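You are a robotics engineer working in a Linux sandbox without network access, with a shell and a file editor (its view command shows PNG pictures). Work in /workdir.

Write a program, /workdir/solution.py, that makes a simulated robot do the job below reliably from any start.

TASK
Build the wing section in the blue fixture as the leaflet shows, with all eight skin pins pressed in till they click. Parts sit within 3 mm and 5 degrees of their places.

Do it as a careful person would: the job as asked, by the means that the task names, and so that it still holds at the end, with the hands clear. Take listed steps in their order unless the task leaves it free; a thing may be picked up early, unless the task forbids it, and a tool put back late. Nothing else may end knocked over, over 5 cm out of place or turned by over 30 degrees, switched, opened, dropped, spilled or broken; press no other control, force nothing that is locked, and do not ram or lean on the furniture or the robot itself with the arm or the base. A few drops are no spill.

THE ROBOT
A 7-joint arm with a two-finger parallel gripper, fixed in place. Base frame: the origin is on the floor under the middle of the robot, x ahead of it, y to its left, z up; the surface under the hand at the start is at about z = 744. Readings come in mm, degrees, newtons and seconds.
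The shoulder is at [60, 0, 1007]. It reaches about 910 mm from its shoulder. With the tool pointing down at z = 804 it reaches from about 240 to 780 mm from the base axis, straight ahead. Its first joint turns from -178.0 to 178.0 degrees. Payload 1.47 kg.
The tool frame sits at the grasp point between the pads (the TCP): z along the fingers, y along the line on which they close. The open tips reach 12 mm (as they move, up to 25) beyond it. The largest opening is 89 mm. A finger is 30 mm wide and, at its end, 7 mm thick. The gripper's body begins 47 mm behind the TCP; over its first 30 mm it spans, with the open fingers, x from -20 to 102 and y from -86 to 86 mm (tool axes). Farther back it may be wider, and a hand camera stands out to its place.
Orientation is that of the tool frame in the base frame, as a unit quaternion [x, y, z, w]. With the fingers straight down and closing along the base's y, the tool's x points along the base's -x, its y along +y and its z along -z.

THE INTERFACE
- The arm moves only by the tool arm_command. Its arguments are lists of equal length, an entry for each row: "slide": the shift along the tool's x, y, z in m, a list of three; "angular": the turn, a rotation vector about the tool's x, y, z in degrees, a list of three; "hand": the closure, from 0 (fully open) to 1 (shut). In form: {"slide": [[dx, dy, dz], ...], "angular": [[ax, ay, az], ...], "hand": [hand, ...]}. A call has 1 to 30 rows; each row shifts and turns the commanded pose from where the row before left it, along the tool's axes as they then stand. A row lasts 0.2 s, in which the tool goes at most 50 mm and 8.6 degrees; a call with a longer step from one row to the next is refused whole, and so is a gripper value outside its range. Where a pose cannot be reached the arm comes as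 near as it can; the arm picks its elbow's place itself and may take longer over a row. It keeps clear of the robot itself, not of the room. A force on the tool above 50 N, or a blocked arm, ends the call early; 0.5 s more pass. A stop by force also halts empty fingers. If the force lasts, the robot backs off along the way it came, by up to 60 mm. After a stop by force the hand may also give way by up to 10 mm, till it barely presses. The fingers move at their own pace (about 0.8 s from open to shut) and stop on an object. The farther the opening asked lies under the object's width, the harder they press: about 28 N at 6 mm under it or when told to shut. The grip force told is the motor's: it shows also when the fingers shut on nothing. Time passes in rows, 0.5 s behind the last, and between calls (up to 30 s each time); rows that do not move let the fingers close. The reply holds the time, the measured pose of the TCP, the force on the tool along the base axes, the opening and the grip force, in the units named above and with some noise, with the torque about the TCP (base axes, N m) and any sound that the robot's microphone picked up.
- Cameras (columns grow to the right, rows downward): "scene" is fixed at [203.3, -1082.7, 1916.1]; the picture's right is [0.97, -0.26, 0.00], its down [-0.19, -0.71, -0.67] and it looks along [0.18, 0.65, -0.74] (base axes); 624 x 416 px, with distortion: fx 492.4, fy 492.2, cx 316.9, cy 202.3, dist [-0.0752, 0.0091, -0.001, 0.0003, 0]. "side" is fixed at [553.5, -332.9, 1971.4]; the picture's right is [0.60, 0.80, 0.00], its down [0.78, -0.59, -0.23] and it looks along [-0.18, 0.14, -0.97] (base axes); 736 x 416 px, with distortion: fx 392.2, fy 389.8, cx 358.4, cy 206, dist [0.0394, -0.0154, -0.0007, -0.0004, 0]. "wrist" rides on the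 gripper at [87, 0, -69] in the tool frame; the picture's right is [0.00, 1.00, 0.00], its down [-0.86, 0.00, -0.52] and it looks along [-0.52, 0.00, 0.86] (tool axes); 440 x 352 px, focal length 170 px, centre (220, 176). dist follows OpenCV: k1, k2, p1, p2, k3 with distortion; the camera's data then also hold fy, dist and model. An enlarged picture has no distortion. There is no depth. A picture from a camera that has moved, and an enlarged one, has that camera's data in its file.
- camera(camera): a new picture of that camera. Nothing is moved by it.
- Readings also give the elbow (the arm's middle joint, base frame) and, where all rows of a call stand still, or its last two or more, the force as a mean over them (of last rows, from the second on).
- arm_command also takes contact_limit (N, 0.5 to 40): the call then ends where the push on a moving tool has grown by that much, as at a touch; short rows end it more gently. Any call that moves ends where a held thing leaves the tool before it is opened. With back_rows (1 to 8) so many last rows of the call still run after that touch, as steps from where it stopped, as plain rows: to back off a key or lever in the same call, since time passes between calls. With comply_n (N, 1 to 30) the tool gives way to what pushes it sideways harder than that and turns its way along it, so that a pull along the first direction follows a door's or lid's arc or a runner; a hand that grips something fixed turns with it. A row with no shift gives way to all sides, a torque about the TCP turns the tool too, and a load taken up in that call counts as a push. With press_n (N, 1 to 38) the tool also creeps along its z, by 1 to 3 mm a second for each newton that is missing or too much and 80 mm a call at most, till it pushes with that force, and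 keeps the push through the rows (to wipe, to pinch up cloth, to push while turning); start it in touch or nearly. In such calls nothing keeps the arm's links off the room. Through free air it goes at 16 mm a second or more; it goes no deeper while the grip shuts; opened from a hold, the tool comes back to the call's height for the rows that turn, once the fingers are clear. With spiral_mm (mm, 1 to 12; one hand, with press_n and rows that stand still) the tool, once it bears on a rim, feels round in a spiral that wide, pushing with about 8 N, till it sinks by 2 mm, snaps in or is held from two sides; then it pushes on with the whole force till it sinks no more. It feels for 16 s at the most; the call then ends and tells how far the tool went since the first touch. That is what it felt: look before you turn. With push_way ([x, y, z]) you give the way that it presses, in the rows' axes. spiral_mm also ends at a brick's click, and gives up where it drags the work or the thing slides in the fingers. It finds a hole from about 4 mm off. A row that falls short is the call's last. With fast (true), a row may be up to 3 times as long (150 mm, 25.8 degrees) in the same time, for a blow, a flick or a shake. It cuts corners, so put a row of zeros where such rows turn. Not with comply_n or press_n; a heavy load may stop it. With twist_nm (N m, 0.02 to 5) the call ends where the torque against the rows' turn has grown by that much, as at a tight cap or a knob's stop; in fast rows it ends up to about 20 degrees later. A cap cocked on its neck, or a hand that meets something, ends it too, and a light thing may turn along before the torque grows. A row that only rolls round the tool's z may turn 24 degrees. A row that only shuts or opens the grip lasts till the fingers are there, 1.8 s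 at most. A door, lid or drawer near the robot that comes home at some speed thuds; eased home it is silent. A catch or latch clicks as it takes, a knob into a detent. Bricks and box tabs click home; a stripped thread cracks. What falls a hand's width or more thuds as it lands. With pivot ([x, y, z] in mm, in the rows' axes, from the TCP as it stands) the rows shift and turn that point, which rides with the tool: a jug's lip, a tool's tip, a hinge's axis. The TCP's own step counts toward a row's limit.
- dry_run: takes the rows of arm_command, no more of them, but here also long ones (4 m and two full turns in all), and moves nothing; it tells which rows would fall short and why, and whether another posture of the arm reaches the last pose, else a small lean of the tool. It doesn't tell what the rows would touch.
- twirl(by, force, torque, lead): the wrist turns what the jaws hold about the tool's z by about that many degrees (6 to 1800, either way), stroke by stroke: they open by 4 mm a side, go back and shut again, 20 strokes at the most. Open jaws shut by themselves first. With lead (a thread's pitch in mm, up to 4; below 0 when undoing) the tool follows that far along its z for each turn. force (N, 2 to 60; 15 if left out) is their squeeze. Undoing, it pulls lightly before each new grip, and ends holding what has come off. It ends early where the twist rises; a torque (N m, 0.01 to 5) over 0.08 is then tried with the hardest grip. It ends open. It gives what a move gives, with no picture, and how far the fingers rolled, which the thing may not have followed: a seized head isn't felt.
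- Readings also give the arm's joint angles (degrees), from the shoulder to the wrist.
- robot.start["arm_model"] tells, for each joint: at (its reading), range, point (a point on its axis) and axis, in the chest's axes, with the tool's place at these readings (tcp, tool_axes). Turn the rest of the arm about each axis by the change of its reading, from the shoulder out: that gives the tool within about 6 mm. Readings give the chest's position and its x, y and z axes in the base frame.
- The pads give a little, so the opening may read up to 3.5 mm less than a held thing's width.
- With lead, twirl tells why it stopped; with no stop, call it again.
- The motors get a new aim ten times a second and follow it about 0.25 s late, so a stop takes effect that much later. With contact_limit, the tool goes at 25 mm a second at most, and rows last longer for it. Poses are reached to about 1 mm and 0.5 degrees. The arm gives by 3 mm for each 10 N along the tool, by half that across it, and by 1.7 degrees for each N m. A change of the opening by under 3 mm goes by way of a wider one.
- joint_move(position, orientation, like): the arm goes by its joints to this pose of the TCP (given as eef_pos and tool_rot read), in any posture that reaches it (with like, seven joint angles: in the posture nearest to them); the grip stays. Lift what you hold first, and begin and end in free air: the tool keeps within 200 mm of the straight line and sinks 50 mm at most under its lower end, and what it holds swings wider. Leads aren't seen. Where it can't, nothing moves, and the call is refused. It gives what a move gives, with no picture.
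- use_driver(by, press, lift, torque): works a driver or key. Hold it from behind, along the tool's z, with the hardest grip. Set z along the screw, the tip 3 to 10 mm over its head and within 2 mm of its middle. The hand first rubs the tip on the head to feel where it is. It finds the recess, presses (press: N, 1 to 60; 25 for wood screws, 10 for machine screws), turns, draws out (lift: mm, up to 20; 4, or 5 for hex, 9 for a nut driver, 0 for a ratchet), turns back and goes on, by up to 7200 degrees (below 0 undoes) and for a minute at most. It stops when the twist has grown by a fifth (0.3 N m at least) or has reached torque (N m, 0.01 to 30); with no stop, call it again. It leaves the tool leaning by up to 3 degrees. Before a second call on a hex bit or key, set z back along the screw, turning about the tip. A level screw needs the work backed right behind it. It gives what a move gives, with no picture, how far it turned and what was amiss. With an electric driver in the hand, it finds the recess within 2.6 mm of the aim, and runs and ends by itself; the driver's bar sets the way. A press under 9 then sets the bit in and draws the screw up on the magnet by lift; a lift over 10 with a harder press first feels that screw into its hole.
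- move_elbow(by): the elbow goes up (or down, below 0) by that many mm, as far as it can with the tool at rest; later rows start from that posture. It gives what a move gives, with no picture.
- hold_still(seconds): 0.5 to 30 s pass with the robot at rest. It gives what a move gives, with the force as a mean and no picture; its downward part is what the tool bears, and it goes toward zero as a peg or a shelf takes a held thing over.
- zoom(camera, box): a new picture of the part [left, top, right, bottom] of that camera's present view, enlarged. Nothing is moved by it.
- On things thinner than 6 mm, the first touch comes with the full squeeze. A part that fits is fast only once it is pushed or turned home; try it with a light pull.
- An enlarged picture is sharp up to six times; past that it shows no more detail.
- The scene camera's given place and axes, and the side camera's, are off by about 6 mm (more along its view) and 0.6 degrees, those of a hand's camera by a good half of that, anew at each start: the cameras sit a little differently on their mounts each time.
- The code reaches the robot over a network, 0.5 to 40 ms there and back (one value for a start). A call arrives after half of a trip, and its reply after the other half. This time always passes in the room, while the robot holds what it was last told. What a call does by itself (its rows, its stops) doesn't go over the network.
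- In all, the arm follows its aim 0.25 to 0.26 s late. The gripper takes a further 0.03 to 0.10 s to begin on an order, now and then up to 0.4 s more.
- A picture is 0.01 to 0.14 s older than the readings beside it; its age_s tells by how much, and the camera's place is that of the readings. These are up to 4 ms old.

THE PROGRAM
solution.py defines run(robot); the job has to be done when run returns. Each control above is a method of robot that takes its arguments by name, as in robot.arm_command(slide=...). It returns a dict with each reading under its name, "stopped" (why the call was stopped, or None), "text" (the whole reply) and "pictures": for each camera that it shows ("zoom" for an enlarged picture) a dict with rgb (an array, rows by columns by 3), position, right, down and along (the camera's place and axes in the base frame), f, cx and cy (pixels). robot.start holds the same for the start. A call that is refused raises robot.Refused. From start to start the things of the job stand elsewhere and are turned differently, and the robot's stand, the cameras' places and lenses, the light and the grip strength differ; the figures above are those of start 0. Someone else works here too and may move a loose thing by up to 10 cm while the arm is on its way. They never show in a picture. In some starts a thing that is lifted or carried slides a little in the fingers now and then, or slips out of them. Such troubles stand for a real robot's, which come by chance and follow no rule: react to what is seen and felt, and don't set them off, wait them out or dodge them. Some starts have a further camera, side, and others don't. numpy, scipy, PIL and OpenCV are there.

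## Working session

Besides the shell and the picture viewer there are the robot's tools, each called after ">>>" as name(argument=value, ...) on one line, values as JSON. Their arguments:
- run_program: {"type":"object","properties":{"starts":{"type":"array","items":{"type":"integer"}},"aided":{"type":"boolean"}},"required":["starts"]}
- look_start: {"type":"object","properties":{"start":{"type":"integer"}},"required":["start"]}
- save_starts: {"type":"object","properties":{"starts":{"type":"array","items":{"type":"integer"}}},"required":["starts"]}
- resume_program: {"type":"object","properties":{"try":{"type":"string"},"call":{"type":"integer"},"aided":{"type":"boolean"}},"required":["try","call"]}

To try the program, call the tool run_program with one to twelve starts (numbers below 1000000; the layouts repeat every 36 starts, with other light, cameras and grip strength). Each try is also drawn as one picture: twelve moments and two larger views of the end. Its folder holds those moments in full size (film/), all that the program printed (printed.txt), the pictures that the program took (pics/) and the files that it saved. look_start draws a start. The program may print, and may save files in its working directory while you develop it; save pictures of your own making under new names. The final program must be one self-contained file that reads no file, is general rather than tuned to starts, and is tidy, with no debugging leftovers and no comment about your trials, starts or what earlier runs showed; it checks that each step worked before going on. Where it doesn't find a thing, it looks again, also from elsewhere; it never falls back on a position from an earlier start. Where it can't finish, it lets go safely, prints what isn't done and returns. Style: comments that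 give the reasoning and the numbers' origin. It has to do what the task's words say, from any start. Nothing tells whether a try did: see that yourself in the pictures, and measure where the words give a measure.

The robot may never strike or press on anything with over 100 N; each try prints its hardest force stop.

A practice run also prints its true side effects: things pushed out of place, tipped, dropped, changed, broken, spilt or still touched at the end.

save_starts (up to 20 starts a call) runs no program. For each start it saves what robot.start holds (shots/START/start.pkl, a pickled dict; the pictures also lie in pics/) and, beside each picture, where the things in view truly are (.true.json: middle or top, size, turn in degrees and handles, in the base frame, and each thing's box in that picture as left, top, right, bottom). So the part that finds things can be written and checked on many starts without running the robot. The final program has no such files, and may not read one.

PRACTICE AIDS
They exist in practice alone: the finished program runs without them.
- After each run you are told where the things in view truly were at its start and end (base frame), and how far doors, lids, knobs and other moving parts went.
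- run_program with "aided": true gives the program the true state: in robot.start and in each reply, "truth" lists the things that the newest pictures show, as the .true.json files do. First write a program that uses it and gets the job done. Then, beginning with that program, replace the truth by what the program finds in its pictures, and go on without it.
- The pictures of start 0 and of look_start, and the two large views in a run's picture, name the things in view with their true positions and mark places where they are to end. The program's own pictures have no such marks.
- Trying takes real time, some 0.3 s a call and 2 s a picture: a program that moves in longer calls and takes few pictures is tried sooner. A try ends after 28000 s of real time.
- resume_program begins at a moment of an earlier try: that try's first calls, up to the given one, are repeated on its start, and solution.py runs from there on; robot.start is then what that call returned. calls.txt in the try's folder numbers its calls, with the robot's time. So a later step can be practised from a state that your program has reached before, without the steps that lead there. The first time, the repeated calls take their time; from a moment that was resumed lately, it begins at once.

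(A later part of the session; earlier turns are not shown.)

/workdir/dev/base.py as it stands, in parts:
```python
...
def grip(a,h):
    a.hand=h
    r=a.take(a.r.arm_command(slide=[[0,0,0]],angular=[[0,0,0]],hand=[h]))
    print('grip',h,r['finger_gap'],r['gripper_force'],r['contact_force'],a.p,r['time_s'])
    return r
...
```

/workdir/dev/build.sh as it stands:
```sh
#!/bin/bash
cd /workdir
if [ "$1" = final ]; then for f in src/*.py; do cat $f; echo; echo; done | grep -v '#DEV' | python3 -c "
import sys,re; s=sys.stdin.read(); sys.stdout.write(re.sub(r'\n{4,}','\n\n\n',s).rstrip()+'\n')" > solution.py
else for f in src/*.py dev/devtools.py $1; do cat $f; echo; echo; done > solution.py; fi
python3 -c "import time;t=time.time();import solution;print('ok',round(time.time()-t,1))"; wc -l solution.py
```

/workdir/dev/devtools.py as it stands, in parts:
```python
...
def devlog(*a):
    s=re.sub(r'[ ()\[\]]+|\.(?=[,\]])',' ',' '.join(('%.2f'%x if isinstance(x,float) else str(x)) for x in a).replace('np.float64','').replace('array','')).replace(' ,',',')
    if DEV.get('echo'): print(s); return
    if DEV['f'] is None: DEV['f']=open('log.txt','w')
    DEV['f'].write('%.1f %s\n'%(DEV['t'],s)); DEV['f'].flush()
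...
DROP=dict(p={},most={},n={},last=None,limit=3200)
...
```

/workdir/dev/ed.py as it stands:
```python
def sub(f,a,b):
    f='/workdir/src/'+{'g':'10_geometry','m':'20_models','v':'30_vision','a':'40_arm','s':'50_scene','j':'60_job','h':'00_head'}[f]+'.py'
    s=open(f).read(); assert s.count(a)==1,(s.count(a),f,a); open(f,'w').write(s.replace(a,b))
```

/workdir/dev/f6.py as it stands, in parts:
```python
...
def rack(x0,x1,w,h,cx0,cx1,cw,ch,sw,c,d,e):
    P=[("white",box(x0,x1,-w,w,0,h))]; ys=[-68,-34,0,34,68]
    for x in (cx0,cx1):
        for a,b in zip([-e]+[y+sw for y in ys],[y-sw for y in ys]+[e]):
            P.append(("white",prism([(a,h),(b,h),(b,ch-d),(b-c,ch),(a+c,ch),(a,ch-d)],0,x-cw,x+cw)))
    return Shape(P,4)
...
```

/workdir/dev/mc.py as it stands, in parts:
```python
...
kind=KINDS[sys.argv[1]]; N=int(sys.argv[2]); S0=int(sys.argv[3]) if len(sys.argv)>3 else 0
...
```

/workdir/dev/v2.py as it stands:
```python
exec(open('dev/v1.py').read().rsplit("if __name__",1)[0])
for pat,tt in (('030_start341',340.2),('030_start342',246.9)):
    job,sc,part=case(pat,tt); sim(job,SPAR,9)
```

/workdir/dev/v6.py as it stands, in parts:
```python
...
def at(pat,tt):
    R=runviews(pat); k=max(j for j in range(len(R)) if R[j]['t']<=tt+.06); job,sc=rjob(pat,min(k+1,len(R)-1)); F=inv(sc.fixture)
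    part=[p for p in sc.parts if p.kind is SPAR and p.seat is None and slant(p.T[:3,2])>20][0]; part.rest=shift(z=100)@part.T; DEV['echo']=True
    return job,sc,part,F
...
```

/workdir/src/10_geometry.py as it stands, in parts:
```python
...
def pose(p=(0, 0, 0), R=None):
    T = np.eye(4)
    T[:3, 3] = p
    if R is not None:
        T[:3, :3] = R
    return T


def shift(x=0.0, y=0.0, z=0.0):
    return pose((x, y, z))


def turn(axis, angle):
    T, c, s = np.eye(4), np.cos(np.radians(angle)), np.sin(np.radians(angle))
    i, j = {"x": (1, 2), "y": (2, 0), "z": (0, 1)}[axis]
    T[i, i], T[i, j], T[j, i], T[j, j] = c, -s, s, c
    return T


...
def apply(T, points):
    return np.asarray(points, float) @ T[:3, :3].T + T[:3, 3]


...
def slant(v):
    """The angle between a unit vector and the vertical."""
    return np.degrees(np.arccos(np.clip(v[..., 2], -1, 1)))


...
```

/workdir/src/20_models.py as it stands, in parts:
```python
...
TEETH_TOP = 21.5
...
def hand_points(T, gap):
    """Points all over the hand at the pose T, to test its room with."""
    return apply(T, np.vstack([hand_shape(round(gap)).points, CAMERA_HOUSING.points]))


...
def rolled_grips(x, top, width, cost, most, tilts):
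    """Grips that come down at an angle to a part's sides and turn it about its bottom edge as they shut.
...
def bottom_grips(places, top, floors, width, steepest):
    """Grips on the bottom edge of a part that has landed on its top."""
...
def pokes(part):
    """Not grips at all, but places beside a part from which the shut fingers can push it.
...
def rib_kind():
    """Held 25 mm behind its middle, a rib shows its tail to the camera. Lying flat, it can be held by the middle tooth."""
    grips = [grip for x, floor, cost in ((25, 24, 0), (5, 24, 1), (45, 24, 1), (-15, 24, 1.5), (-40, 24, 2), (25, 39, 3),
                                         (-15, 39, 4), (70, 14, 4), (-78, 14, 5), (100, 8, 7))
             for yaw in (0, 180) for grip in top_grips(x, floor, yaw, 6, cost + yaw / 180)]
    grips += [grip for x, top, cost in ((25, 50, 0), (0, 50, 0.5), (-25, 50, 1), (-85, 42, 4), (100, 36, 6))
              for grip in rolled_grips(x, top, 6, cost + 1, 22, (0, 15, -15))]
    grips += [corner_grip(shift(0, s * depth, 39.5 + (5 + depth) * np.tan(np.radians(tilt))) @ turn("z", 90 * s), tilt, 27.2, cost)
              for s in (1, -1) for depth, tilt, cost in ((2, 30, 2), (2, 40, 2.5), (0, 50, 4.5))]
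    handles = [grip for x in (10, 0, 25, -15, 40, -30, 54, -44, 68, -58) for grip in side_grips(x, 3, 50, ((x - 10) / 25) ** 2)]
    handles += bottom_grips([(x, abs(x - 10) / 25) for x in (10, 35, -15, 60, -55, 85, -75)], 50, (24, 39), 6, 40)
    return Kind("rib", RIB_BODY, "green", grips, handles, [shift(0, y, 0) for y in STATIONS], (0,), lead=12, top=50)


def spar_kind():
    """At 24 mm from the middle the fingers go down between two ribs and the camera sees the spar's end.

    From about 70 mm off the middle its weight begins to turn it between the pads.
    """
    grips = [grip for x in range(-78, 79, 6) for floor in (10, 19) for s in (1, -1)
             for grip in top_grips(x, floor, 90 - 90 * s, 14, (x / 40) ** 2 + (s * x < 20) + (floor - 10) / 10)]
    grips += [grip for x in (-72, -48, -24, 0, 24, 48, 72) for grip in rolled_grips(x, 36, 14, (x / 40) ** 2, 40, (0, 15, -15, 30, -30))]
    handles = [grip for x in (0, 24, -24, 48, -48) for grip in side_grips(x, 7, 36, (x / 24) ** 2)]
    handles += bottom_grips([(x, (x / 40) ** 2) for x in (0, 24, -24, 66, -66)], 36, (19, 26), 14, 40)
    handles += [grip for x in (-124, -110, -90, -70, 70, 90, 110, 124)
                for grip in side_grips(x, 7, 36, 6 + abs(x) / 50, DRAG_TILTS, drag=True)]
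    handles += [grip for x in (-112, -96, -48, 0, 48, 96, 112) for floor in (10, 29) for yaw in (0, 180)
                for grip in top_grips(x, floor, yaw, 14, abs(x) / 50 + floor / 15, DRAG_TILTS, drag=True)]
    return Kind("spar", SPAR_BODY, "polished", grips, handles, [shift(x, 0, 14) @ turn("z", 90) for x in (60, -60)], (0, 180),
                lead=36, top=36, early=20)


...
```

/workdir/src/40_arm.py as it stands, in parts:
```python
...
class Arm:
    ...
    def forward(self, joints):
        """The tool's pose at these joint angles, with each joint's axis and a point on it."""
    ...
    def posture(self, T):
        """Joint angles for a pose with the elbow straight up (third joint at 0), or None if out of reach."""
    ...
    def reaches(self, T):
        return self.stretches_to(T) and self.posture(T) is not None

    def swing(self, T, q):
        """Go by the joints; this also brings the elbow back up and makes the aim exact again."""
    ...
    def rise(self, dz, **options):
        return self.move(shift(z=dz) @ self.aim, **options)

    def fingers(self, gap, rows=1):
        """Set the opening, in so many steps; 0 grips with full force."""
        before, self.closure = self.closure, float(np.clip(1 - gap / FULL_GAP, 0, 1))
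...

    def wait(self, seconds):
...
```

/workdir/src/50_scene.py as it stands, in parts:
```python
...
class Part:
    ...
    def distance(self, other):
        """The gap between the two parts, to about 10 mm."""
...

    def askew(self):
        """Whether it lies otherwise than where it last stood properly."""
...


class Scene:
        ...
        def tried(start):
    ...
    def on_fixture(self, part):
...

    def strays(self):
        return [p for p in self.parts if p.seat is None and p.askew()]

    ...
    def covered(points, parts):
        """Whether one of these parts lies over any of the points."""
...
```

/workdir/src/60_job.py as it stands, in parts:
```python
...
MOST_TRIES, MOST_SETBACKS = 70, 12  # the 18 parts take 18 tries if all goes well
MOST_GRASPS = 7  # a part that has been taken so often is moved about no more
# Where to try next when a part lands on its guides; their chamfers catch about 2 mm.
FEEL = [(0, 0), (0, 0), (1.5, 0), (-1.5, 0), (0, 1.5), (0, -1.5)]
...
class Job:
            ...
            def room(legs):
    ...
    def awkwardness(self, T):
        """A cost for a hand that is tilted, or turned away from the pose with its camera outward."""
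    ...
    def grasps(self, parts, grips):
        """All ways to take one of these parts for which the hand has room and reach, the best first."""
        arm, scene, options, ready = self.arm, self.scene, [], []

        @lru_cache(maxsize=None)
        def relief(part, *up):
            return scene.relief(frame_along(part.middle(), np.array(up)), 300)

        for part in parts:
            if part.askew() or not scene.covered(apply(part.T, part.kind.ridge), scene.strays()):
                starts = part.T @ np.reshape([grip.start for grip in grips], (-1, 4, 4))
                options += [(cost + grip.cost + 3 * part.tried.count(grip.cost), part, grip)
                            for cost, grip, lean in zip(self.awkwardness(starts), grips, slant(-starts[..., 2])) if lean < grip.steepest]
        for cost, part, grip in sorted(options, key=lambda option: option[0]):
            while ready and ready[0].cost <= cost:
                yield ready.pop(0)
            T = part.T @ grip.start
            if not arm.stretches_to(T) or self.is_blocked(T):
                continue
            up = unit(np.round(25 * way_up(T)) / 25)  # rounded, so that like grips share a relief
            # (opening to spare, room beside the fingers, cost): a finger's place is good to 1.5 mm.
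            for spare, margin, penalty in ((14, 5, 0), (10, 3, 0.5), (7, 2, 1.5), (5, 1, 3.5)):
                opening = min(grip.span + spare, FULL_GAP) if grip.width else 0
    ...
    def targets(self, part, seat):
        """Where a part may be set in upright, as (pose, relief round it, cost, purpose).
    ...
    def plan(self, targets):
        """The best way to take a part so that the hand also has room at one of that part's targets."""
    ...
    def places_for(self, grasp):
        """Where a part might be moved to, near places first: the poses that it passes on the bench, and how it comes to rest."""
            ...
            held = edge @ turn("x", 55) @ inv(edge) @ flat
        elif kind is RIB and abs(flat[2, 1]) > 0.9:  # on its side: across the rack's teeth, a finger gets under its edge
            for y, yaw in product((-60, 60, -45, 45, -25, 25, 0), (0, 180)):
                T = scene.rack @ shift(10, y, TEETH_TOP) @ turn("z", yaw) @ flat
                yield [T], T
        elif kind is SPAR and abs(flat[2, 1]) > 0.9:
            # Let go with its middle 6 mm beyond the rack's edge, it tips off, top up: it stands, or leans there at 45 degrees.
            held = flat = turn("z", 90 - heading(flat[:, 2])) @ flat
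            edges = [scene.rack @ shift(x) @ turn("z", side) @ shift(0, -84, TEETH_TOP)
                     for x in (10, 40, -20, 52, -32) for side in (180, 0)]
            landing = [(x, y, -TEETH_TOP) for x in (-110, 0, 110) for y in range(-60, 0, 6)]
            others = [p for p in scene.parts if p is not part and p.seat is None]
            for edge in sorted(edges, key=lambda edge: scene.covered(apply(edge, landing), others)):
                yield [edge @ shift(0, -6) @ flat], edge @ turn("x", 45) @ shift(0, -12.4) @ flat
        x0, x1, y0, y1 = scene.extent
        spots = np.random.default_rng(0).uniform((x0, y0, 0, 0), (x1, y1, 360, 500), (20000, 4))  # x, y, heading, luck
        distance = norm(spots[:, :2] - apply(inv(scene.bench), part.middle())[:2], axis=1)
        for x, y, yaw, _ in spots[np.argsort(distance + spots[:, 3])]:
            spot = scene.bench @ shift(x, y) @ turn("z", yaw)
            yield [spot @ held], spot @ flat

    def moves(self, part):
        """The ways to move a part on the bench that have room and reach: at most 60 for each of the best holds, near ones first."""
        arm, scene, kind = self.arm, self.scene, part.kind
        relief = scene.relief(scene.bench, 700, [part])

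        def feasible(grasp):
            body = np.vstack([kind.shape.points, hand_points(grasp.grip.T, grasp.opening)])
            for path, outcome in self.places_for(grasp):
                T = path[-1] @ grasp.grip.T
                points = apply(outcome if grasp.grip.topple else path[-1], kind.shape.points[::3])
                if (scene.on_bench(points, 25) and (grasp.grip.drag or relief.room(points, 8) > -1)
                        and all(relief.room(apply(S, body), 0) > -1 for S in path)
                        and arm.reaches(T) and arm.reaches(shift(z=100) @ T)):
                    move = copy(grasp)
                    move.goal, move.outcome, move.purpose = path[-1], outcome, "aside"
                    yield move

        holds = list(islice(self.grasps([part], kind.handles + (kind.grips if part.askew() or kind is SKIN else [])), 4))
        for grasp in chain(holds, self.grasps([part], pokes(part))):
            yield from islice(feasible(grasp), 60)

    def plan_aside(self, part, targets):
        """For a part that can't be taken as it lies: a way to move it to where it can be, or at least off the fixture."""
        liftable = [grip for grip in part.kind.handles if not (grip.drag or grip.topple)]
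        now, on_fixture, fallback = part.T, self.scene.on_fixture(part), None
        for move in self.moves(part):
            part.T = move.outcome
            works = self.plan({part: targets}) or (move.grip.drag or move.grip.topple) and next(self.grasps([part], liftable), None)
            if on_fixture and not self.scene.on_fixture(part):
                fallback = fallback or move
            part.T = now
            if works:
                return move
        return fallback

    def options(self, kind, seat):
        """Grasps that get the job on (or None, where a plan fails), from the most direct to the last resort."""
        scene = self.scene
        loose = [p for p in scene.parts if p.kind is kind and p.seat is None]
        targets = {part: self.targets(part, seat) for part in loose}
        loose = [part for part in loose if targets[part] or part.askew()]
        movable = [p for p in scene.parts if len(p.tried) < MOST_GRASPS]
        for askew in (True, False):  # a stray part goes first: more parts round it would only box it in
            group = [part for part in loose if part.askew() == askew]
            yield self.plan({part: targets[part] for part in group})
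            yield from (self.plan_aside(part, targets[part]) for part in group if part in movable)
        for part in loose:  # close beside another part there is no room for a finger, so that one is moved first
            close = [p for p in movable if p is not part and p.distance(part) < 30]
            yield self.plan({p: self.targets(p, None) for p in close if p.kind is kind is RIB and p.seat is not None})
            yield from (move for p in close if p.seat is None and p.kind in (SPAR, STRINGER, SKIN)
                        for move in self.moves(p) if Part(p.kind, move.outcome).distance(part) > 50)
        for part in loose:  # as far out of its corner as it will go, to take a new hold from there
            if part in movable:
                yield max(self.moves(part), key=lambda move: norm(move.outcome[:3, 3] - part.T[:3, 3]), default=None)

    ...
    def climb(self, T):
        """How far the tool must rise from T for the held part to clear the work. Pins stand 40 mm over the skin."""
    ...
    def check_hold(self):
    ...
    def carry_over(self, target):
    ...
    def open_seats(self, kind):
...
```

```bash
cd /workdir; export OMP_NUM_THREADS=1 OPENBLAS_NUM_THREADS=1; cat > dev/v7.py <<'E'
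exec(open('dev/v6.py').read().rsplit("if __name__",1)[0])
job,sc,part,F=at('031_start378',345.2)
print([(p.kind.name,apply(F,p.T[:3,3]).round(),p.seat is not None) for p in sc.parts if p.kind is SPAR],apply(F,sc.stand[:3,3]),sc.held)
relief=sc.relief(sc.bench,700,[part]); P=apply(part.T,SPAR.shape.points); r=np.array([relief.room(q[None],0) for q in P]); print(r.min(),apply(F,P[r.argmin()]))
print([(g.grip.T[:3,3].round(),g.grip.drag) for g in job.grasps([part],SPAR.handles+SPAR.grips)])
for g in list(job.grasps([part],pokes(part))):
    T=part.T@g.grip.T; print(apply(F,T[:3,3]).round(),(F@T)[:3,2].round(1),g.grip.way)
    hp=hand_points(g.grip.T,0)
    for path,out in job.places_for(g):
        if len(path)!=60: continue
        a=[relief.room(apply(S,SPAR.shape.points),0) for S in path]; b=[relief.room(apply(S,hp),0) for S in path]
        print('    part free for',next((i*5 for i,x in enumerate(a) if x<-1),'all'),np.round(a[:8],1),'hand',next((i*5 for i,x in enumerate(b) if x<-1),'all'),job.arm.reaches(path[-1]@g.grip.T))
E
python3 dev/v7.py
```

```text
[('spar', array([60.,  0., 14.]), True), ('spar', array([156.,   6.,  -7.]), False)] [201.26  63.22 -13.42] None
-40.56927582866865 [122.58  45.59   9.38]
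[]
[ 144. -135.   17.] [ 0.3  0.  -0.9] 89.94992027405664
    part free for 0 [-40.7  -1.7 -40.8 -40.8  -1.7 -40.6 -40.8  -1.7] hand 30 True
    part free for 0 [-40.7  -1.7 -40.8 -40.8  -2.8 -40.6 -40.8  -4. ] hand 20 True
    part free for 0 [-40.7  -0.7 -40.8 -40.8  -0.6 -40.6 -40.8  -0.6] hand 50 True
    part free for 0 [-40.7  -2.9 -40.8  -5.1  -5.1 -40.8  -7.4  -8. ] hand 15 True
    part free for 0 [-40.7  -0.6 -40.8  -0.6  -0.6 -40.8  -0.6  -0.6] hand all True
[144. 147.  17.] [ 0.3  0.  -0.9] -90.05007972594338
    part free for 0 [ -1.7 -40.8 -40.5  -1.7 -40.8 -40.5 -43.2 -40.7] hand 15 True
    part free for 0 [ -1.7 -40.8 -40.5  -0.6 -40.8 -40.5 -43.2 -40.7] hand 15 True
    part free for 0 [ -1.7 -40.8 -40.5  -2.8 -40.8 -40.5 -45.  -40.7] hand 15 True
    part free for 5 [ -0.7 -40.8 -40.5  -0.6 -40.8  -0.6  -0.6  -0.6] hand 15 True
    part free for 0 [ -2.8 -40.8 -40.5  -5.1 -40.8 -35.8 -46.8 -40.7] hand 15 True
```

```bash
cd /workdir; sed -n 1,135p src/30_vision.py; grep -n "def from_above" -A12 src/30_vision.py
```

```text
# ---------------------------------------------------------------- pictures

WOOD = np.array([0.20, -0.26])  # the bench top's ln(R/G) and ln(B/G) under neutral light


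def ramp(x, lo, hi):
    return np.clip((x - lo) / (hi - lo), 0, 1)


def sample(image, uv):
    """The image at picture coordinates (pixel middles lie at whole numbers plus a half)."""
    at = (uv - 0.5).astype(np.float32)
    return cv2.remap(image, at[..., 0], at[..., 1], cv2.INTER_LINEAR, borderMode=cv2.BORDER_REPLICATE)


class Camera:
    """A camera at the pose T (x right, y down, z along the view)."""

    def __init__(self, T, f, centre, w, h, dist=None):
        self.T, self.f, self.centre, self.w, self.h, self.dist = T, f, np.array(centre), w, h, dist
        self.xs, self.ys = (np.arange(w) + 0.5 - centre[0]) / f, (np.arange(h)[:, None] + 0.5 - centre[1]) / f

    def pixels(self, Q):
        """Picture coordinates of points in the camera's frame."""
        xy = Q[..., :2] / np.maximum(Q[..., 2:], 1e-3)
        if self.dist is not None:
            r2 = np.minimum(np.sum(xy ** 2, -1, keepdims=True), 1.5)
            xy = xy * (1 + self.dist[0] * r2 + self.dist[1] * r2 ** 2)
        return self.centre + self.f * xy

    def project(self, points):
        return self.pixels(apply(inv(self.T), points))

    def inside(self, uv, rim=0):
        return np.all((uv > rim) & (uv < np.array([self.w, self.h]) - rim), axis=-1)

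    def on_level(self, uv, z):
        """Where the sight lines through these pixels meet the height z."""
        xy = (np.asarray(uv, float) - self.centre) / self.f
        rays = np.concatenate([xy, np.ones_like(xy[..., :1])], -1) @ self.T[:3, :3].T
        return self.T[:3, 3] + rays * (z - self.T[2, 3]) / rays[..., 2:]

    def render(self, bodies):
        """For each pixel, 1 / depth of the nearest face of these (shape, pose), and that face's paint (or -1)."""
        near = np.zeros((self.h, self.w), np.float32)
        paint = np.full((self.h, self.w), -1, np.int8)
        size = (self.w, self.h)
        for shape, T in bodies:
            C, first = inv(self.T) @ T, shape.starts[:-1]
            corners, normals = apply(C, shape.corners), shape.normals @ C[:3, :3].T
            pixels, offsets = self.pixels(corners) - 0.5, np.sum(corners[first] * normals, 1)
            lo = np.clip(np.floor(np.minimum.reduceat(pixels, first)), 0, size).astype(int)
            hi = np.clip(np.ceil(np.maximum.reduceat(pixels, first)) + 1, 0, size).astype(int)
            paints = shape.paints * ((shape.paints != PAINTS.index("polished")) | (shape.normals @ T[2, :3] > SKYWARD))
            nearest, farthest = np.minimum.reduceat(corners[:, 2], first), np.maximum.reduceat(corners[:, 2], first)
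            for i in np.flatnonzero((offsets < -1e-3) & (farthest > 10) & np.all(hi > lo, 1)):
                (u0, v0), (u1, v1), uv = lo[i], hi[i], pixels[first[i]:shape.starts[i + 1]]
                if nearest[i] < 10:  # cut off what lies behind the lens
                    Q, cut = corners[first[i]:shape.starts[i + 1]], []
                    for p, q in zip(Q, np.roll(Q, -1, 0)):
                        cut += [p] if p[2] >= 10 else []
                        cut += [p + (q - p) * (10 - p[2]) / (q[2] - p[2])] if (p[2] >= 10) != (q[2] >= 10) else []
                    uv = self.pixels(np.array(cut)) - 0.5
                cover = np.zeros((v1 - v0, u1 - u0), np.uint8)
                cv2.fillPoly(cover, [((uv - lo[i]) * 16).astype(np.int32)], 1, shift=4)
                n = normals[i] / offsets[i]
                value = np.minimum(n[0] * self.xs[u0:u1] + (n[1] * self.ys[v0:v1] + n[2]), 1 / max(nearest[i], 10)) * cover
                wins = value > near[v0:v1, u0:u1]
                near[v0:v1, u0:u1][wins] = value[wins]
                paint[v0:v1, u0:u1][wins] = paints[i]
        return near, paint


class View(Camera):
    """One picture with its camera."""

    def __init__(self, picture, cast=None):
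        self.rgb = picture["rgb"].astype(np.float32)
        self.smooth = cv2.GaussianBlur(self.rgb, (0, 0), 0.6)
        axes = np.array([picture["right"], picture["down"], picture["along"]], float).T
        super().__init__(pose(picture["position"], Rotation.from_matrix(axes).as_matrix()), picture["f"],
                         (picture["cx"], picture["cy"]), self.rgb.shape[1], self.rgb.shape[0], picture.get("dist"))
        # Ratios of the channels do not change with shade or exposure; the 4 calms the grain in the dark.
        logs = np.log(self.smooth + 4)
        self.chroma = logs[..., [0, 2]] - logs[..., [1]]
        self.cast = self.wood_cast() if cast is None else cast
        self.hand = []  # (shape, pose) of the fingers and what they hold: they hide the scene
        self.maps = {}
        self.last_hidden = None, None

    def wood_cast(self):
        """The camera's colour cast, from the bench top that fills much of every picture."""
        wood = (norm(self.chroma - WOOD, axis=2) < 0.15) & (self.smooth[..., 1] > 90)
        return np.median(self.chroma[wood], 0) - WOOD if wood.sum() > 2000 else np.zeros(2)

    def colour(self, name):
        """For each pixel, from 0 to 1, how much it looks like that material."""
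        if name not in self.maps:
            a, b = np.moveaxis(self.chroma - self.cast, 2, 0)
            light = self.smooth.max(2)
            rules = {
                "blue": lambda: ramp(b - a, 0.15, 0.35) * ramp(b, 0.08, 0.2),
                "green": lambda: ramp(-a, -0.02, 0.06) * ramp(-b, 0.1, 0.25),
                "gold": lambda: ramp(-b - 0.8 * a, 0.2, 0.36) * ramp(a, -0.04, 0.04),
                "orange": lambda: ramp(a + 0.4 * b, 0.15, 0.26) * ramp(-b, 0.1, 0.22),
                "red": lambda: ramp(a, 0.35, 0.6) * ramp(b, -0.28, -0.16),
                "white": lambda: ramp(np.hypot(a, b), 0.22, 0.12) * ramp(light, 40, 70),
                "grey": lambda: ramp(b - a, -0.36, -0.24) * ramp(b - a, 0.35, 0.2) * ramp(a, -0.14, -0.08),
                "wood": lambda: ramp(np.hypot(a - WOOD[0], b - WOOD[1]), 0.2, 0.1),
            }
            rules["polished"] = rules["grey"]
            self.maps[name] = (rules[name]() * ramp(light, 20, 35)).astype(np.float32)
        return self.maps[name]

    def hidden(self, others):
        """1 / depth of these bodies and the hand, grown by a pixel."""
        bodies = list(others) + self.hand
        key = self.T.tobytes(), [T.tobytes() for _, T in bodies]
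        if key != self.last_hidden[0]:
            self.last_hidden = key, cv2.dilate(self.render(bodies)[0], np.ones((3, 3)))
        return self.last_hidden[1]

    def cover(self, shape, T, others):
        """Of the pixels where the shape should show: how many have its colour, and how many there are."""
        near, paint = self.render([(shape, T)])
        shows = cv2.erode((near > self.hidden(others)).astype(np.uint8), np.ones((2, 2))) > 0
        counts = np.zeros(2)
        for number in set(shape.paints) - {0}:
            own = shows & (paint == number)
            counts += (self.colour(PAINTS[number])[own] > 0.3).sum(), own.sum()
        return counts

    def evidence(self, colour, others):
        """Like colour(), but a neutral 0.5 where one of these bodies would look the same."""
        pale = ("white", "grey", "polished")
320:def from_above(T, x0, x1, y0, y1, cell):
321-    """A camera so far overhead that its pixels are a square grid on this part of the level frame T."""
322-    far = 1e6
323-    w, h = int((x1 - x0) / cell), int((y1 - y0) / cell)
324-    return Camera(T @ shift((x0 + x1) / 2, (y0 + y1) / 2, far) @ turn("x", 180), far / cell, (w / 2, h / 2), w, h)
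325-
326-
327-def square(x, y, half):
328-    return x - half, x + half, y - half, y + half
329-
330-
331-class Relief:
332-    """The heights of some bodies along the z axis of a frame: all that a hand can meet that comes down that way."""
```

```bash
cd /workdir; export OMP_NUM_THREADS=1 OPENBLAS_NUM_THREADS=1; python3 - <<'E'
exec(open('dev/ed.py').read())
sub('v','''            for i in np.flatnonzero((offsets < -1e-3) & (farthest > 10) & np.all(hi > lo, 1)):
''','''            facing = offsets < -0.005 * farthest  # a face that is seen edge-on has no depth to speak of
            for i in np.flatnonzero(facing & (farthest > 10) & np.all(hi > lo, 1)):
''')
sub('j','''            edges = [scene.rack @ shift(x) @ turn("z", side) @ shift(0, -84, TEETH_TOP)
                     for x in (10, 40, -20, 52, -32) for side in (180, 0)]
            landing = [(x, y, -TEETH_TOP) for x in (-110, 0, 110) for y in range(-60, 0, 6)]
            others = [p for p in scene.parts if p is not part and p.seat is None]
            for edge in sorted(edges, key=lambda edge: scene.covered(apply(edge, landing), others)):
                yield [edge @ shift(0, -6) @ flat], edge @ turn("x", 45) @ shift(0, -12.4) @ flat
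''','''            landing = [(x, y, -TEETH_TOP) for x in range(-120, 121, 20) for y in range(-40, 0, 5)]
            for x, side in product((10, 40, -20, 52, -32), (180, 0)):
                edge = scene.rack @ shift(x) @ turn("z", side) @ shift(0, -84, TEETH_TOP)
                if not scene.covered(apply(edge, landing), [p for p in scene.parts if p is not part and p.seat is None]):
                    yield [edge @ shift(0, -6) @ flat], edge @ turn("x", 45) @ shift(0, -12.4) @ flat
''')
sub('j','''        now, on_fixture, fallback = part.T, self.scene.on_fixture(part), None
        for move in self.moves(part):
            part.T = move.outcome
            works = self.plan({part: targets}) or (move.grip.drag or move.grip.topple) and next(self.grasps([part], liftable), None)
''','''        now, on_fixture, fallback = part.T, self.scene.on_fixture(part), None
        stuck = not any(self.grasps([part], liftable))  # then it is a step forward if it can be lifted afterwards
        for move in self.moves(part):
            part.T = move.outcome
            works = self.plan({part: targets}) or stuck and any(self.grasps([part], liftable))
''')
s=open('src/60_job.py').read()
a=s.index("        for part in loose:  # close beside"); b=s.index("        for part in loose:  # as far out")
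s=s[:a]+'''        for part in loose:  # what is in its way is moved first: a seated rib back to the rack, a loose part along the bench
            others = [p for p in movable if p is not part and scene.in_the_way(p, part)]
            yield self.plan({p: self.targets(p, None) for p in others if p.kind is kind is RIB and p.seat is not None})
            yield from (move for p in others if p.seat is None and p.kind in (SPAR, STRINGER, SKIN)
                        for move in self.moves(p) if not scene.in_the_way(Part(p.kind, move.outcome), part, 20))
'''+s[b:]
open('src/60_job.py','w').write(s)
sub('s','''    def strays(self):
''','''    def in_the_way(self, other, part, spare=0):
        """Whether the other leaves no room for a finger beside this part, or, if that is a spar, for tipping it off the rack."""
        beside_rack = abs(apply(inv(self.rack) @ other.T, other.kind.ridge)[:, 1]).min() < 84 + 50 + spare
        return other.distance(part) < 30 + spare or part.kind is SPAR and beside_rack

    def strays(self):
''')
sub('j','''            if part.askew() or not scene.covered(apply(part.T, part.kind.ridge), scene.strays()):
                starts = part.T @ np.reshape([grip.start for grip in grips], (-1, 4, 4))
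                options += [(cost + grip.cost + 3 * part.tried.count(grip.cost), part, grip)
                            for cost, grip, lean in zip(self.awkwardness(starts), grips, slant(-starts[..., 2])) if lean < grip.steepest]
''','''            if part.askew() or not scene.covered(apply(part.T, part.kind.ridge), scene.strays()):
                starts = part.T @ np.reshape([grip.start for grip in grips], (-1, 4, 4))
                leans = np.maximum(slant(-starts[..., 2]), slant(-(part.T @ np.reshape([grip.T for grip in grips], (-1, 4, 4)))[..., 2]))
                options += [(cost + grip.cost + 3 * part.tried.count(grip.cost), part, grip)
                            for cost, grip, lean in zip(self.awkwardness(starts), grips, leans) if lean < 63]
''')
E
grep -n steepest src/*; grep -h "roll [1-9]" runs/0[12]*/log.txt runs/03*/log.txt | wc -l; cat > dev/rolls.py <<'E'
import glob,re,numpy as np
for f in sorted(glob.glob('runs/0[123]*/log.txt')):
    L=[l.split() for l in open(f)]; z=None
    for i,l in enumerate(L):
        if l[1]=='hunt': z=(l[2],float(l[8]))
        if l[1] in('plan','ASIDE','STAND') and 'roll' in l and int(l[l.index('roll')+1])>0:
            nxt=next((x for x in L[i+1:] if x[1] in('plan','ASIDE','STAND','SETBACK')),None); g=next((x for x in L[i+1:i+12] if x[1]=='grasped'),None)
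            print(f[5:17],l[1],l[2],'lean',round(np.degrees(np.arccos(min(1,z[1])))) if z else None,'roll',l[l.index('roll')+1],'slant',l[l.index('slant')+1],'gap',g and g[2],' '.join(nxt[1:7]) if nxt and nxt[1]=='SETBACK' else 'ok')
E
python3 dev/rolls.py
```

```text
src/20_models.py:97:        self.steepest = 63  # how far from the vertical the hand may lean
src/20_models.py:128:                grip.steepest = 63 if roll < 25 else 40  # a part that lies flatter is pushed away instead
src/20_models.py:150:def bottom_grips(places, top, floors, width, steepest):
src/20_models.py:155:        grips += rolled_grips(x, top, width, cost + 1, steepest, (0, 15, -15))
src/30_vision.py:146:        steepest step of any kind, which lies on the edge without the bias of a colour threshold.
src/60_job.py:14:    """The steepest way for a hand at T that keeps a part between its open fingers."""
47
012_start44/ plan rib lean 90 roll 30 slant 60 gap 5.80 SETBACK the rib does not lie
012_start44/ plan rib lean 90 roll 30 slant 60 gap 6.00 SETBACK the rib slipped out of
013_start55/ plan spar lean 52 roll 30 slant 23 gap 0.00 SETBACK the fingers shut to 0.0
013_start55/ plan spar lean 77 roll 40 slant 36 gap 14.00 SETBACK the spar slipped out of
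013_start55/ plan spar lean 43 roll 12 slant 31 gap 14.00 ok
013_start80/ plan spar lean 180 roll 12 slant 19 gap 13.80 SETBACK the spar slipped out of
013_start80/ plan spar lean 0 roll 12 slant 19 gap 14.00 ok
013_start83/ plan spar lean 81 roll 40 slant 41 gap 14.00 ok
015_start144 plan spar lean 91 roll 40 slant 51 gap 0.00 SETBACK the fingers shut to 0.0
015_start144 plan spar lean 91 roll 40 slant 51 gap 0.10 SETBACK the fingers shut to 0.1
015_start144 plan spar lean 46 roll 40 slant 6 gap 14.00 ok
015_start146 plan spar lean 90 roll 40 slant 50 gap 0.00 SETBACK the fingers shut to 0.0
015_start146 plan spar lean 91 roll 40 slant 51 gap 0.00 SETBACK the fingers shut to 0.0
015_start146 plan spar lean 47 roll 30 slant 34 gap 14.00 SETBACK stopped on the way: the
015_start146 plan spar lean 67 roll 12 slant 47 gap 14.00 SETBACK the spar does not lie
015_start146 plan spar lean 66 roll 22 slant 41 gap 13.80 ok
015_start147 plan spar lean 91 roll 40 slant 51 gap 0.10 SETBACK the fingers shut to 0.1
015_start147 plan spar lean 91 roll 40 slant 50 gap 0.20 SETBACK the fingers shut to 0.2
015_start147 plan spar lean 45 roll 40 slant 5 gap 13.80 ok
015_start148 plan spar lean 89 roll 40 slant 51 gap 0.30 SETBACK the fingers shut to 0.3
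015_start148 plan spar lean 91 roll 40 slant 52 gap 0.00 SETBACK the fingers shut to 0.0
015_start148 plan spar lean 45 roll 40 slant 5 gap 14.00 ok
015_start149 plan spar lean 90 roll 40 slant 50 gap 0.00 SETBACK the fingers shut to 0.0
015_start149 plan spar lean 91 roll 40 slant 51 gap 0.00 SETBACK the fingers shut to 0.0
015_start149 plan spar lean 46 roll 40 slant 6 gap 14.10 ok
015_start150 plan spar lean 90 roll 40 slant 50 gap 0.10 SETBACK the fingers shut to 0.1
015_start150 plan spar lean 90 roll 40 slant 50 gap 0.20 SETBACK the fingers shut to 0.2
015_start150 plan spar lean 43 roll 40 slant 4 gap 14.20 ok
015_start151 plan spar lean 90 roll 40 slant 50 gap 0.20 SETBACK the fingers shut to 0.2
015_start151 plan spar lean 90 roll 40 slant 50 gap 0.00 SETBACK the fingers shut to 0.0
015_start151 plan spar lean 44 roll 40 slant 4 gap 13.90 ok
016_start152 plan spar lean 180 roll 12 slant 19 gap 13.90 ok
016_start157 plan spar lean 41 roll 12 slant 29 gap 14.20 SETBACK the spar slipped out of
016_start161 plan spar lean 119 roll 12 slant 12 gap None SETBACK a spar is not where
016_start163 plan spar lean 68 roll 40 slant 28 gap 0.00 SETBACK the fingers shut to 0.0
017_start152 plan spar lean None roll 12 slant 19 gap 14.00 ok
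017_start80/ plan spar lean 0 roll 12 slant 19 gap 14.00 ok
019_start188 plan spar lean None roll 12 slant 19 gap 14.10 SETBACK stopped on the way: the
020_start188 plan spar lean 89 roll 12 slant 19 gap 14.10 ok
025_start224 plan spar lean None roll 12 slant 19 gap 13.90 SETBACK the spar slipped out of
025_start260 plan spar lean None roll 12 slant 19 gap 13.90 SETBACK the spar slipped out of
030_start336 plan spar lean 0 roll 30 slant 16 gap 14.00 SETBACK the spar slipped out of
030_start336 plan spar lean 11 roll 12 slant 1 gap 13.90 ok
030_start341 plan spar lean 68 roll 40 slant 28 gap 0.00 SETBACK the fingers shut to 0.0
031_start365 plan spar lean 68 roll 40 slant 28 gap 0.20 SETBACK the fingers shut to 0.2
031_start366 plan spar lean 0 roll 22 slant 15 gap 28.80 SETBACK the fingers shut to 28.8
031_start379 plan spar lean 67 roll 30 slant 37 gap 0.00 SETBACK the fingers shut to 0.0
```

```bash
cd /workdir; export OMP_NUM_THREADS=1 OPENBLAS_NUM_THREADS=1; python3 - <<'E'
exec(open('dev/ed.py').read())
sub('j','''                starts = part.T @ np.reshape([grip.start for grip in grips], (-1, 4, 4))
                leans = np.maximum(slant(-starts[..., 2]), slant(-(part.T @ np.reshape([grip.T for grip in grips], (-1, 4, 4)))[..., 2]))
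                options += [(cost + grip.cost + 3 * part.tried.count(grip.cost), part, grip)
                            for cost, grip, lean in zip(self.awkwardness(starts), grips, leans) if lean < 63]
''','''                poses = part.T @ np.reshape([(grip.start, grip.T) for grip in grips], (-1, 2, 4, 4))
                costs, leans = self.awkwardness(poses[:, 0]), slant(-poses[..., 2]).max(1)
                options += [(cost + grip.cost + 3 * part.tried.count(grip.cost), part, grip)
                            for cost, grip, lean in zip(costs, grips, leans) if lean < STEEPEST]
''')
sub('j','''MOST_GRASPS = 7  # a part that has been taken so often is moved about no more
''','''MOST_GRASPS = 10  # a part that has been taken so often is moved about no more
STEEPEST = 63  # degrees from the vertical; a flatter hand scrapes the bench, and a flatter part is pushed away, not stood up
''')
sub('m','''        self.steepest = 63  # how far from the vertical the hand may lean
''','')
sub('m','''                grip.steepest = 63 if roll < 25 else 40  # a part that lies flatter is pushed away instead
''','')
sub('m','def bottom_grips(places, top, floors, width, steepest):','def bottom_grips(places, top, floors, width):')
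sub('m','rolled_grips(x, top, width, cost + 1, steepest, (0, 15, -15))','rolled_grips(x, top, width, cost + 1, 40, (0, 15, -15))')
sub('m','50, (24, 39), 6, 40)','50, (24, 39), 6)')
sub('m','36, (19, 26), 14, 40)','36, (19, 26), 14)')
E
cat > dev/v8.py <<'E'
exec(open('dev/v6.py').read().rsplit("if __name__",1)[0])
for pat,tt in (('031_start365',275.7),('031_start365',325.2),('031_start365',367.5),('031_start379',233.0),('030_start341',251.2),('031_start378',345.2)):
    job,sc,part,F=at(pat,tt); print('==',pat,tt); sim(job,SPAR,9)
E
python3 dev/v8.py; python3 dev/v2.py
```

```text
== 031_start365 275.7
 3.9 ASIDE spar 195. 74. -5  grip 24. -18. 18  z 0. 1. -0  w 36 roll 0 slant 0 open 50 cost 1.39 carry 30. 159. 16  
 0.5 plan spar 30. 156. -6  grip 24. 0. 40  z 0. -0. -1  w 14 roll 40 slant 5 open 71 cost 9.47
 0.0 plan spar 20. -196. -12  grip 24. 0. 35  z 0. -0. -1  w 14 roll 0 slant 0 open 28 cost 0.44
done
== 031_start365 325.2
 2.4 ASIDE spar -1. 374. 6  grip -14. -23. 18  z -0.4 0.9 0. w 36 roll 0 slant 33 open 50 cost 5.24 carry -42. 159. 16  
 0.7 plan spar -42. 156. -6  grip -24. 0. 40  z 0. -0. -1  w 14 roll 40 slant 5 open 71 cost 9.50
 0.0 plan spar 20. -196. -12  grip 24. 0. 35  z 0. -0. -1  w 14 roll 0 slant 0 open 28 cost 0.44
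done
== 031_start365 367.5
 0.5 ASIDE spar -0. 421. -5  grip 141. -19. 6  z -0. 1. 0  w 0 roll 0 slant 0 open 0 cost 12.71 drag 29. 427. -5  
 0.9 ASIDE spar 29. 427. -5  grip -14. -23. 18  z -0.4 0.9 0. w 36 roll 0 slant 25 open 41 cost 7.81 carry -42. 159. 16  
 0.7 plan spar -42. 156. -6  grip -24. 0. 40  z 0. -0. -1  w 14 roll 40 slant 5 open 71 cost 9.50
 0.0 plan spar 20. -196. -12  grip 24. 0. 35  z 0. -0. -1  w 14 roll 0 slant 0 open 28 cost 0.44
done
== 031_start379 233.0
 2.0 ASIDE spar 189. 162. -5  grip -24. 18. 18  z 0. -1. -0  w 36 roll 0 slant 0 open 50 cost 1.32 carry 30. 159. 16  
 0.6 plan spar 30. 156. -6  grip -24. -0. 40  z 0. 0. -1  w 14 roll 40 slant 5 open 71 cost 8.99
 0.0 plan spar 59. -168. -12  grip 24. 0. 44  z 0. -0. -1  w 14 roll 0 slant 0 open 28 cost 1.35
done
== 030_start341 251.2
 2.8 ASIDE spar 51. -73. 57  grip -24. -18. 18  z 0. 1. 0  w 36 roll 0 slant 1 open 50 cost 1.34 carry -30. 159. 17  
 0.5 plan spar -30. 156. -6  grip -24. 0. 40  z 0. -0. -1  w 14 roll 40 slant 5 open 71 cost 9.43
 0.0 plan spar -0. -234. -11  grip 24. 0. 35  z 0. -0. -1  w 14 roll 0 slant 0 open 28 cost 0.51
done
== 031_start378 345.2
 3.6 ASIDE spar 156. 6. -7  grip -141. -12. 24  z -0. 0.5 -0.8 w 0 roll 0 slant 20 open 0 cost 16.07 drag 164. 66. -7  
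 0.8 plan spar 164. 66. -7  grip 72. 0. 40  z 0. -0. -1  w 14 roll 40 slant 13 open 71 cost 13.59
done
 1.5 plan spar -0. -234. -11  grip 24. 0. 35  z 0. -0. -1  w 14 roll 0 slant 0 open 28 cost 0.51
 1.7 ASIDE stringer 31. 404. -6  grip 112. -0. 21  z 0. 0. -1  w 12 roll 0 slant 0 open 19 cost 3.98 drag 68. 452. -6  
 0.4 ASIDE spar 2. 389. -5  grip 124. -18. 18  z 0. 1. 0  w 36 roll 0 slant 0 open 50 cost 8.69 drag 28. 403. -5  
 0.5 ASIDE spar 28. 403. -5  grip -0. -18. 18  z 0. 1. 0  w 36 roll 0 slant 0 open 46 cost 0.67 carry -0. 371. 17  
 0.3 plan spar -0. 374. -6  grip -24. -0. 42  z 0. 0. -1  w 14 roll 22 slant 23 open 54 cost 7.41
done
 0.3 ASIDE spar 135. -40. -5  grip 141. -22. 18  z -0.7 0.7 0. w 36 roll 0 slant 45 open 43 cost 16.16 drag 137. -140. -5  
 1.5 ASIDE spar 137. -140. -5  grip 58. -23. 18  z -0.4 0.9 -0. w 36 roll 0 slant 25 open 50 cost 7.46 carry -0. 159. 17  
 1.0 plan spar -0. 156. -6  grip -72. 0. 40  z 0. -0. -1  w 14 roll 40 slant 5 open 71 cost 12.40
done
```

```bash
cd /workdir; export OMP_NUM_THREADS=1 OPENBLAS_NUM_THREADS=1; python3 - <<'E'
exec(open('dev/ed.py').read())
sub('j','''        holds = list(islice(self.grasps([part], kind.handles + (kind.grips if part.askew() or kind is SKIN else [])), 4))
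        for grasp in chain(holds, self.grasps([part], pokes(part))):
''','''        grips = kind.handles + (kind.grips if part.askew() or kind is SKIN else [])
        holds = [grasp for drag in (False, True) for grasp in islice(self.grasps([part], [g for g in grips if g.drag == drag]), 4)]
        for grasp in chain(sorted(holds, key=lambda grasp: grasp.cost), self.grasps([part], pokes(part))):
''')
sub('j','or stuck and any(self.grasps([part], liftable))','or (stuck or move.grip.topple) and any(self.grasps([part], liftable))')
E
(timeout 180 python3 dev/mc.py spar 100 0 wide; timeout 120 python3 dev/mc.py spar 80 0; timeout 130 python3 dev/mc.py rib 80 0 snug; timeout 140 python3 dev/mc.py pin 120 0 )
```

```text
Counter({'aside seat': 56, 'seat': 27, 'drag aside seat': 16, 'FAIL': 1}) time [2. 3. 5.]
85 014_start115 [] [16. 14. 19.] radius 471
Counter({'aside seat': 55, 'seat': 20, 'drag aside seat': 5}) time [2. 3. 4.]
Counter({'seat': 20, 'stand seat': 18, 'aside stand seat': 14, 'drag aside stand seat': 10, 'aside seat': 7, 'drag aside seat': 5, 'aside aside seat': 3, 'drag stand seat': 3}) time [0. 1. 8.]
Counter({'aside seat': 62, 'seat': 54, 'drag aside seat': 4}) time [0. 0. 2.]
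```

```bash
cd /workdir; cat > dev/x_both.py <<'E'
DROP.update(last='spar', limit=1800)
_lower = Job.lower
def lower(self, target):
    part = self.scene.held
    if 'rng' not in DROP: DROP['rng']=np.random.default_rng(int(abs(np.sum(self.robot.start['pictures']['wrist']['rgb'].astype(np.int64)))))
    rng = DROP['rng']; F = self.scene.fixture; DROP.setdefault('at', rng.integers(1, 3))
    if part.kind is SPAR and not DROP.get('did') and len(self.open_seats(SPAR)) == DROP['at']:
        DROP['did'] = 1; arm = self.arm
        if rng.random() < .5:
            self.carry_over(target)
            P = arm.T @ self.scene.grip; c = apply(inv(F), P[:3, 3])
            P = pose(F[:3, :3] @ (np.array([rng.choice([rng.uniform(84, 100), rng.uniform(84, 100), rng.uniform(-100, -88)]), rng.uniform(-40, 40), 55]) - c)) @ P
            arm.move(shift(z=30) @ P @ inv(self.scene.grip)); arm.move(P @ inv(self.scene.grip), contact_limit=5)
            devlog('DROP tail'); arm.fingers(self.width + 30); arm.wait(0.5); arm.rise(60)
        else:
            home = target @ inv(self.scene.grip); q = arm.posture(shift(z=self.climb(home)) @ home)
            s = rng.uniform(.3, 1); q = arm.joints + s * (q - arm.joints); arm.swing(arm.forward(q)[0], q)
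            devlog('DROP way', s); arm.fingers(self.width + rng.uniform(3, 8)); arm.wait(0.5)
        arm.fingers(0); self.check_hold()
    return _lower(self, target)
Job.lower = lower
E
dev/build.sh dev/x_both.py; cp -r src old/src_1800
```

```text
ok 0.4
2021 solution.py
```

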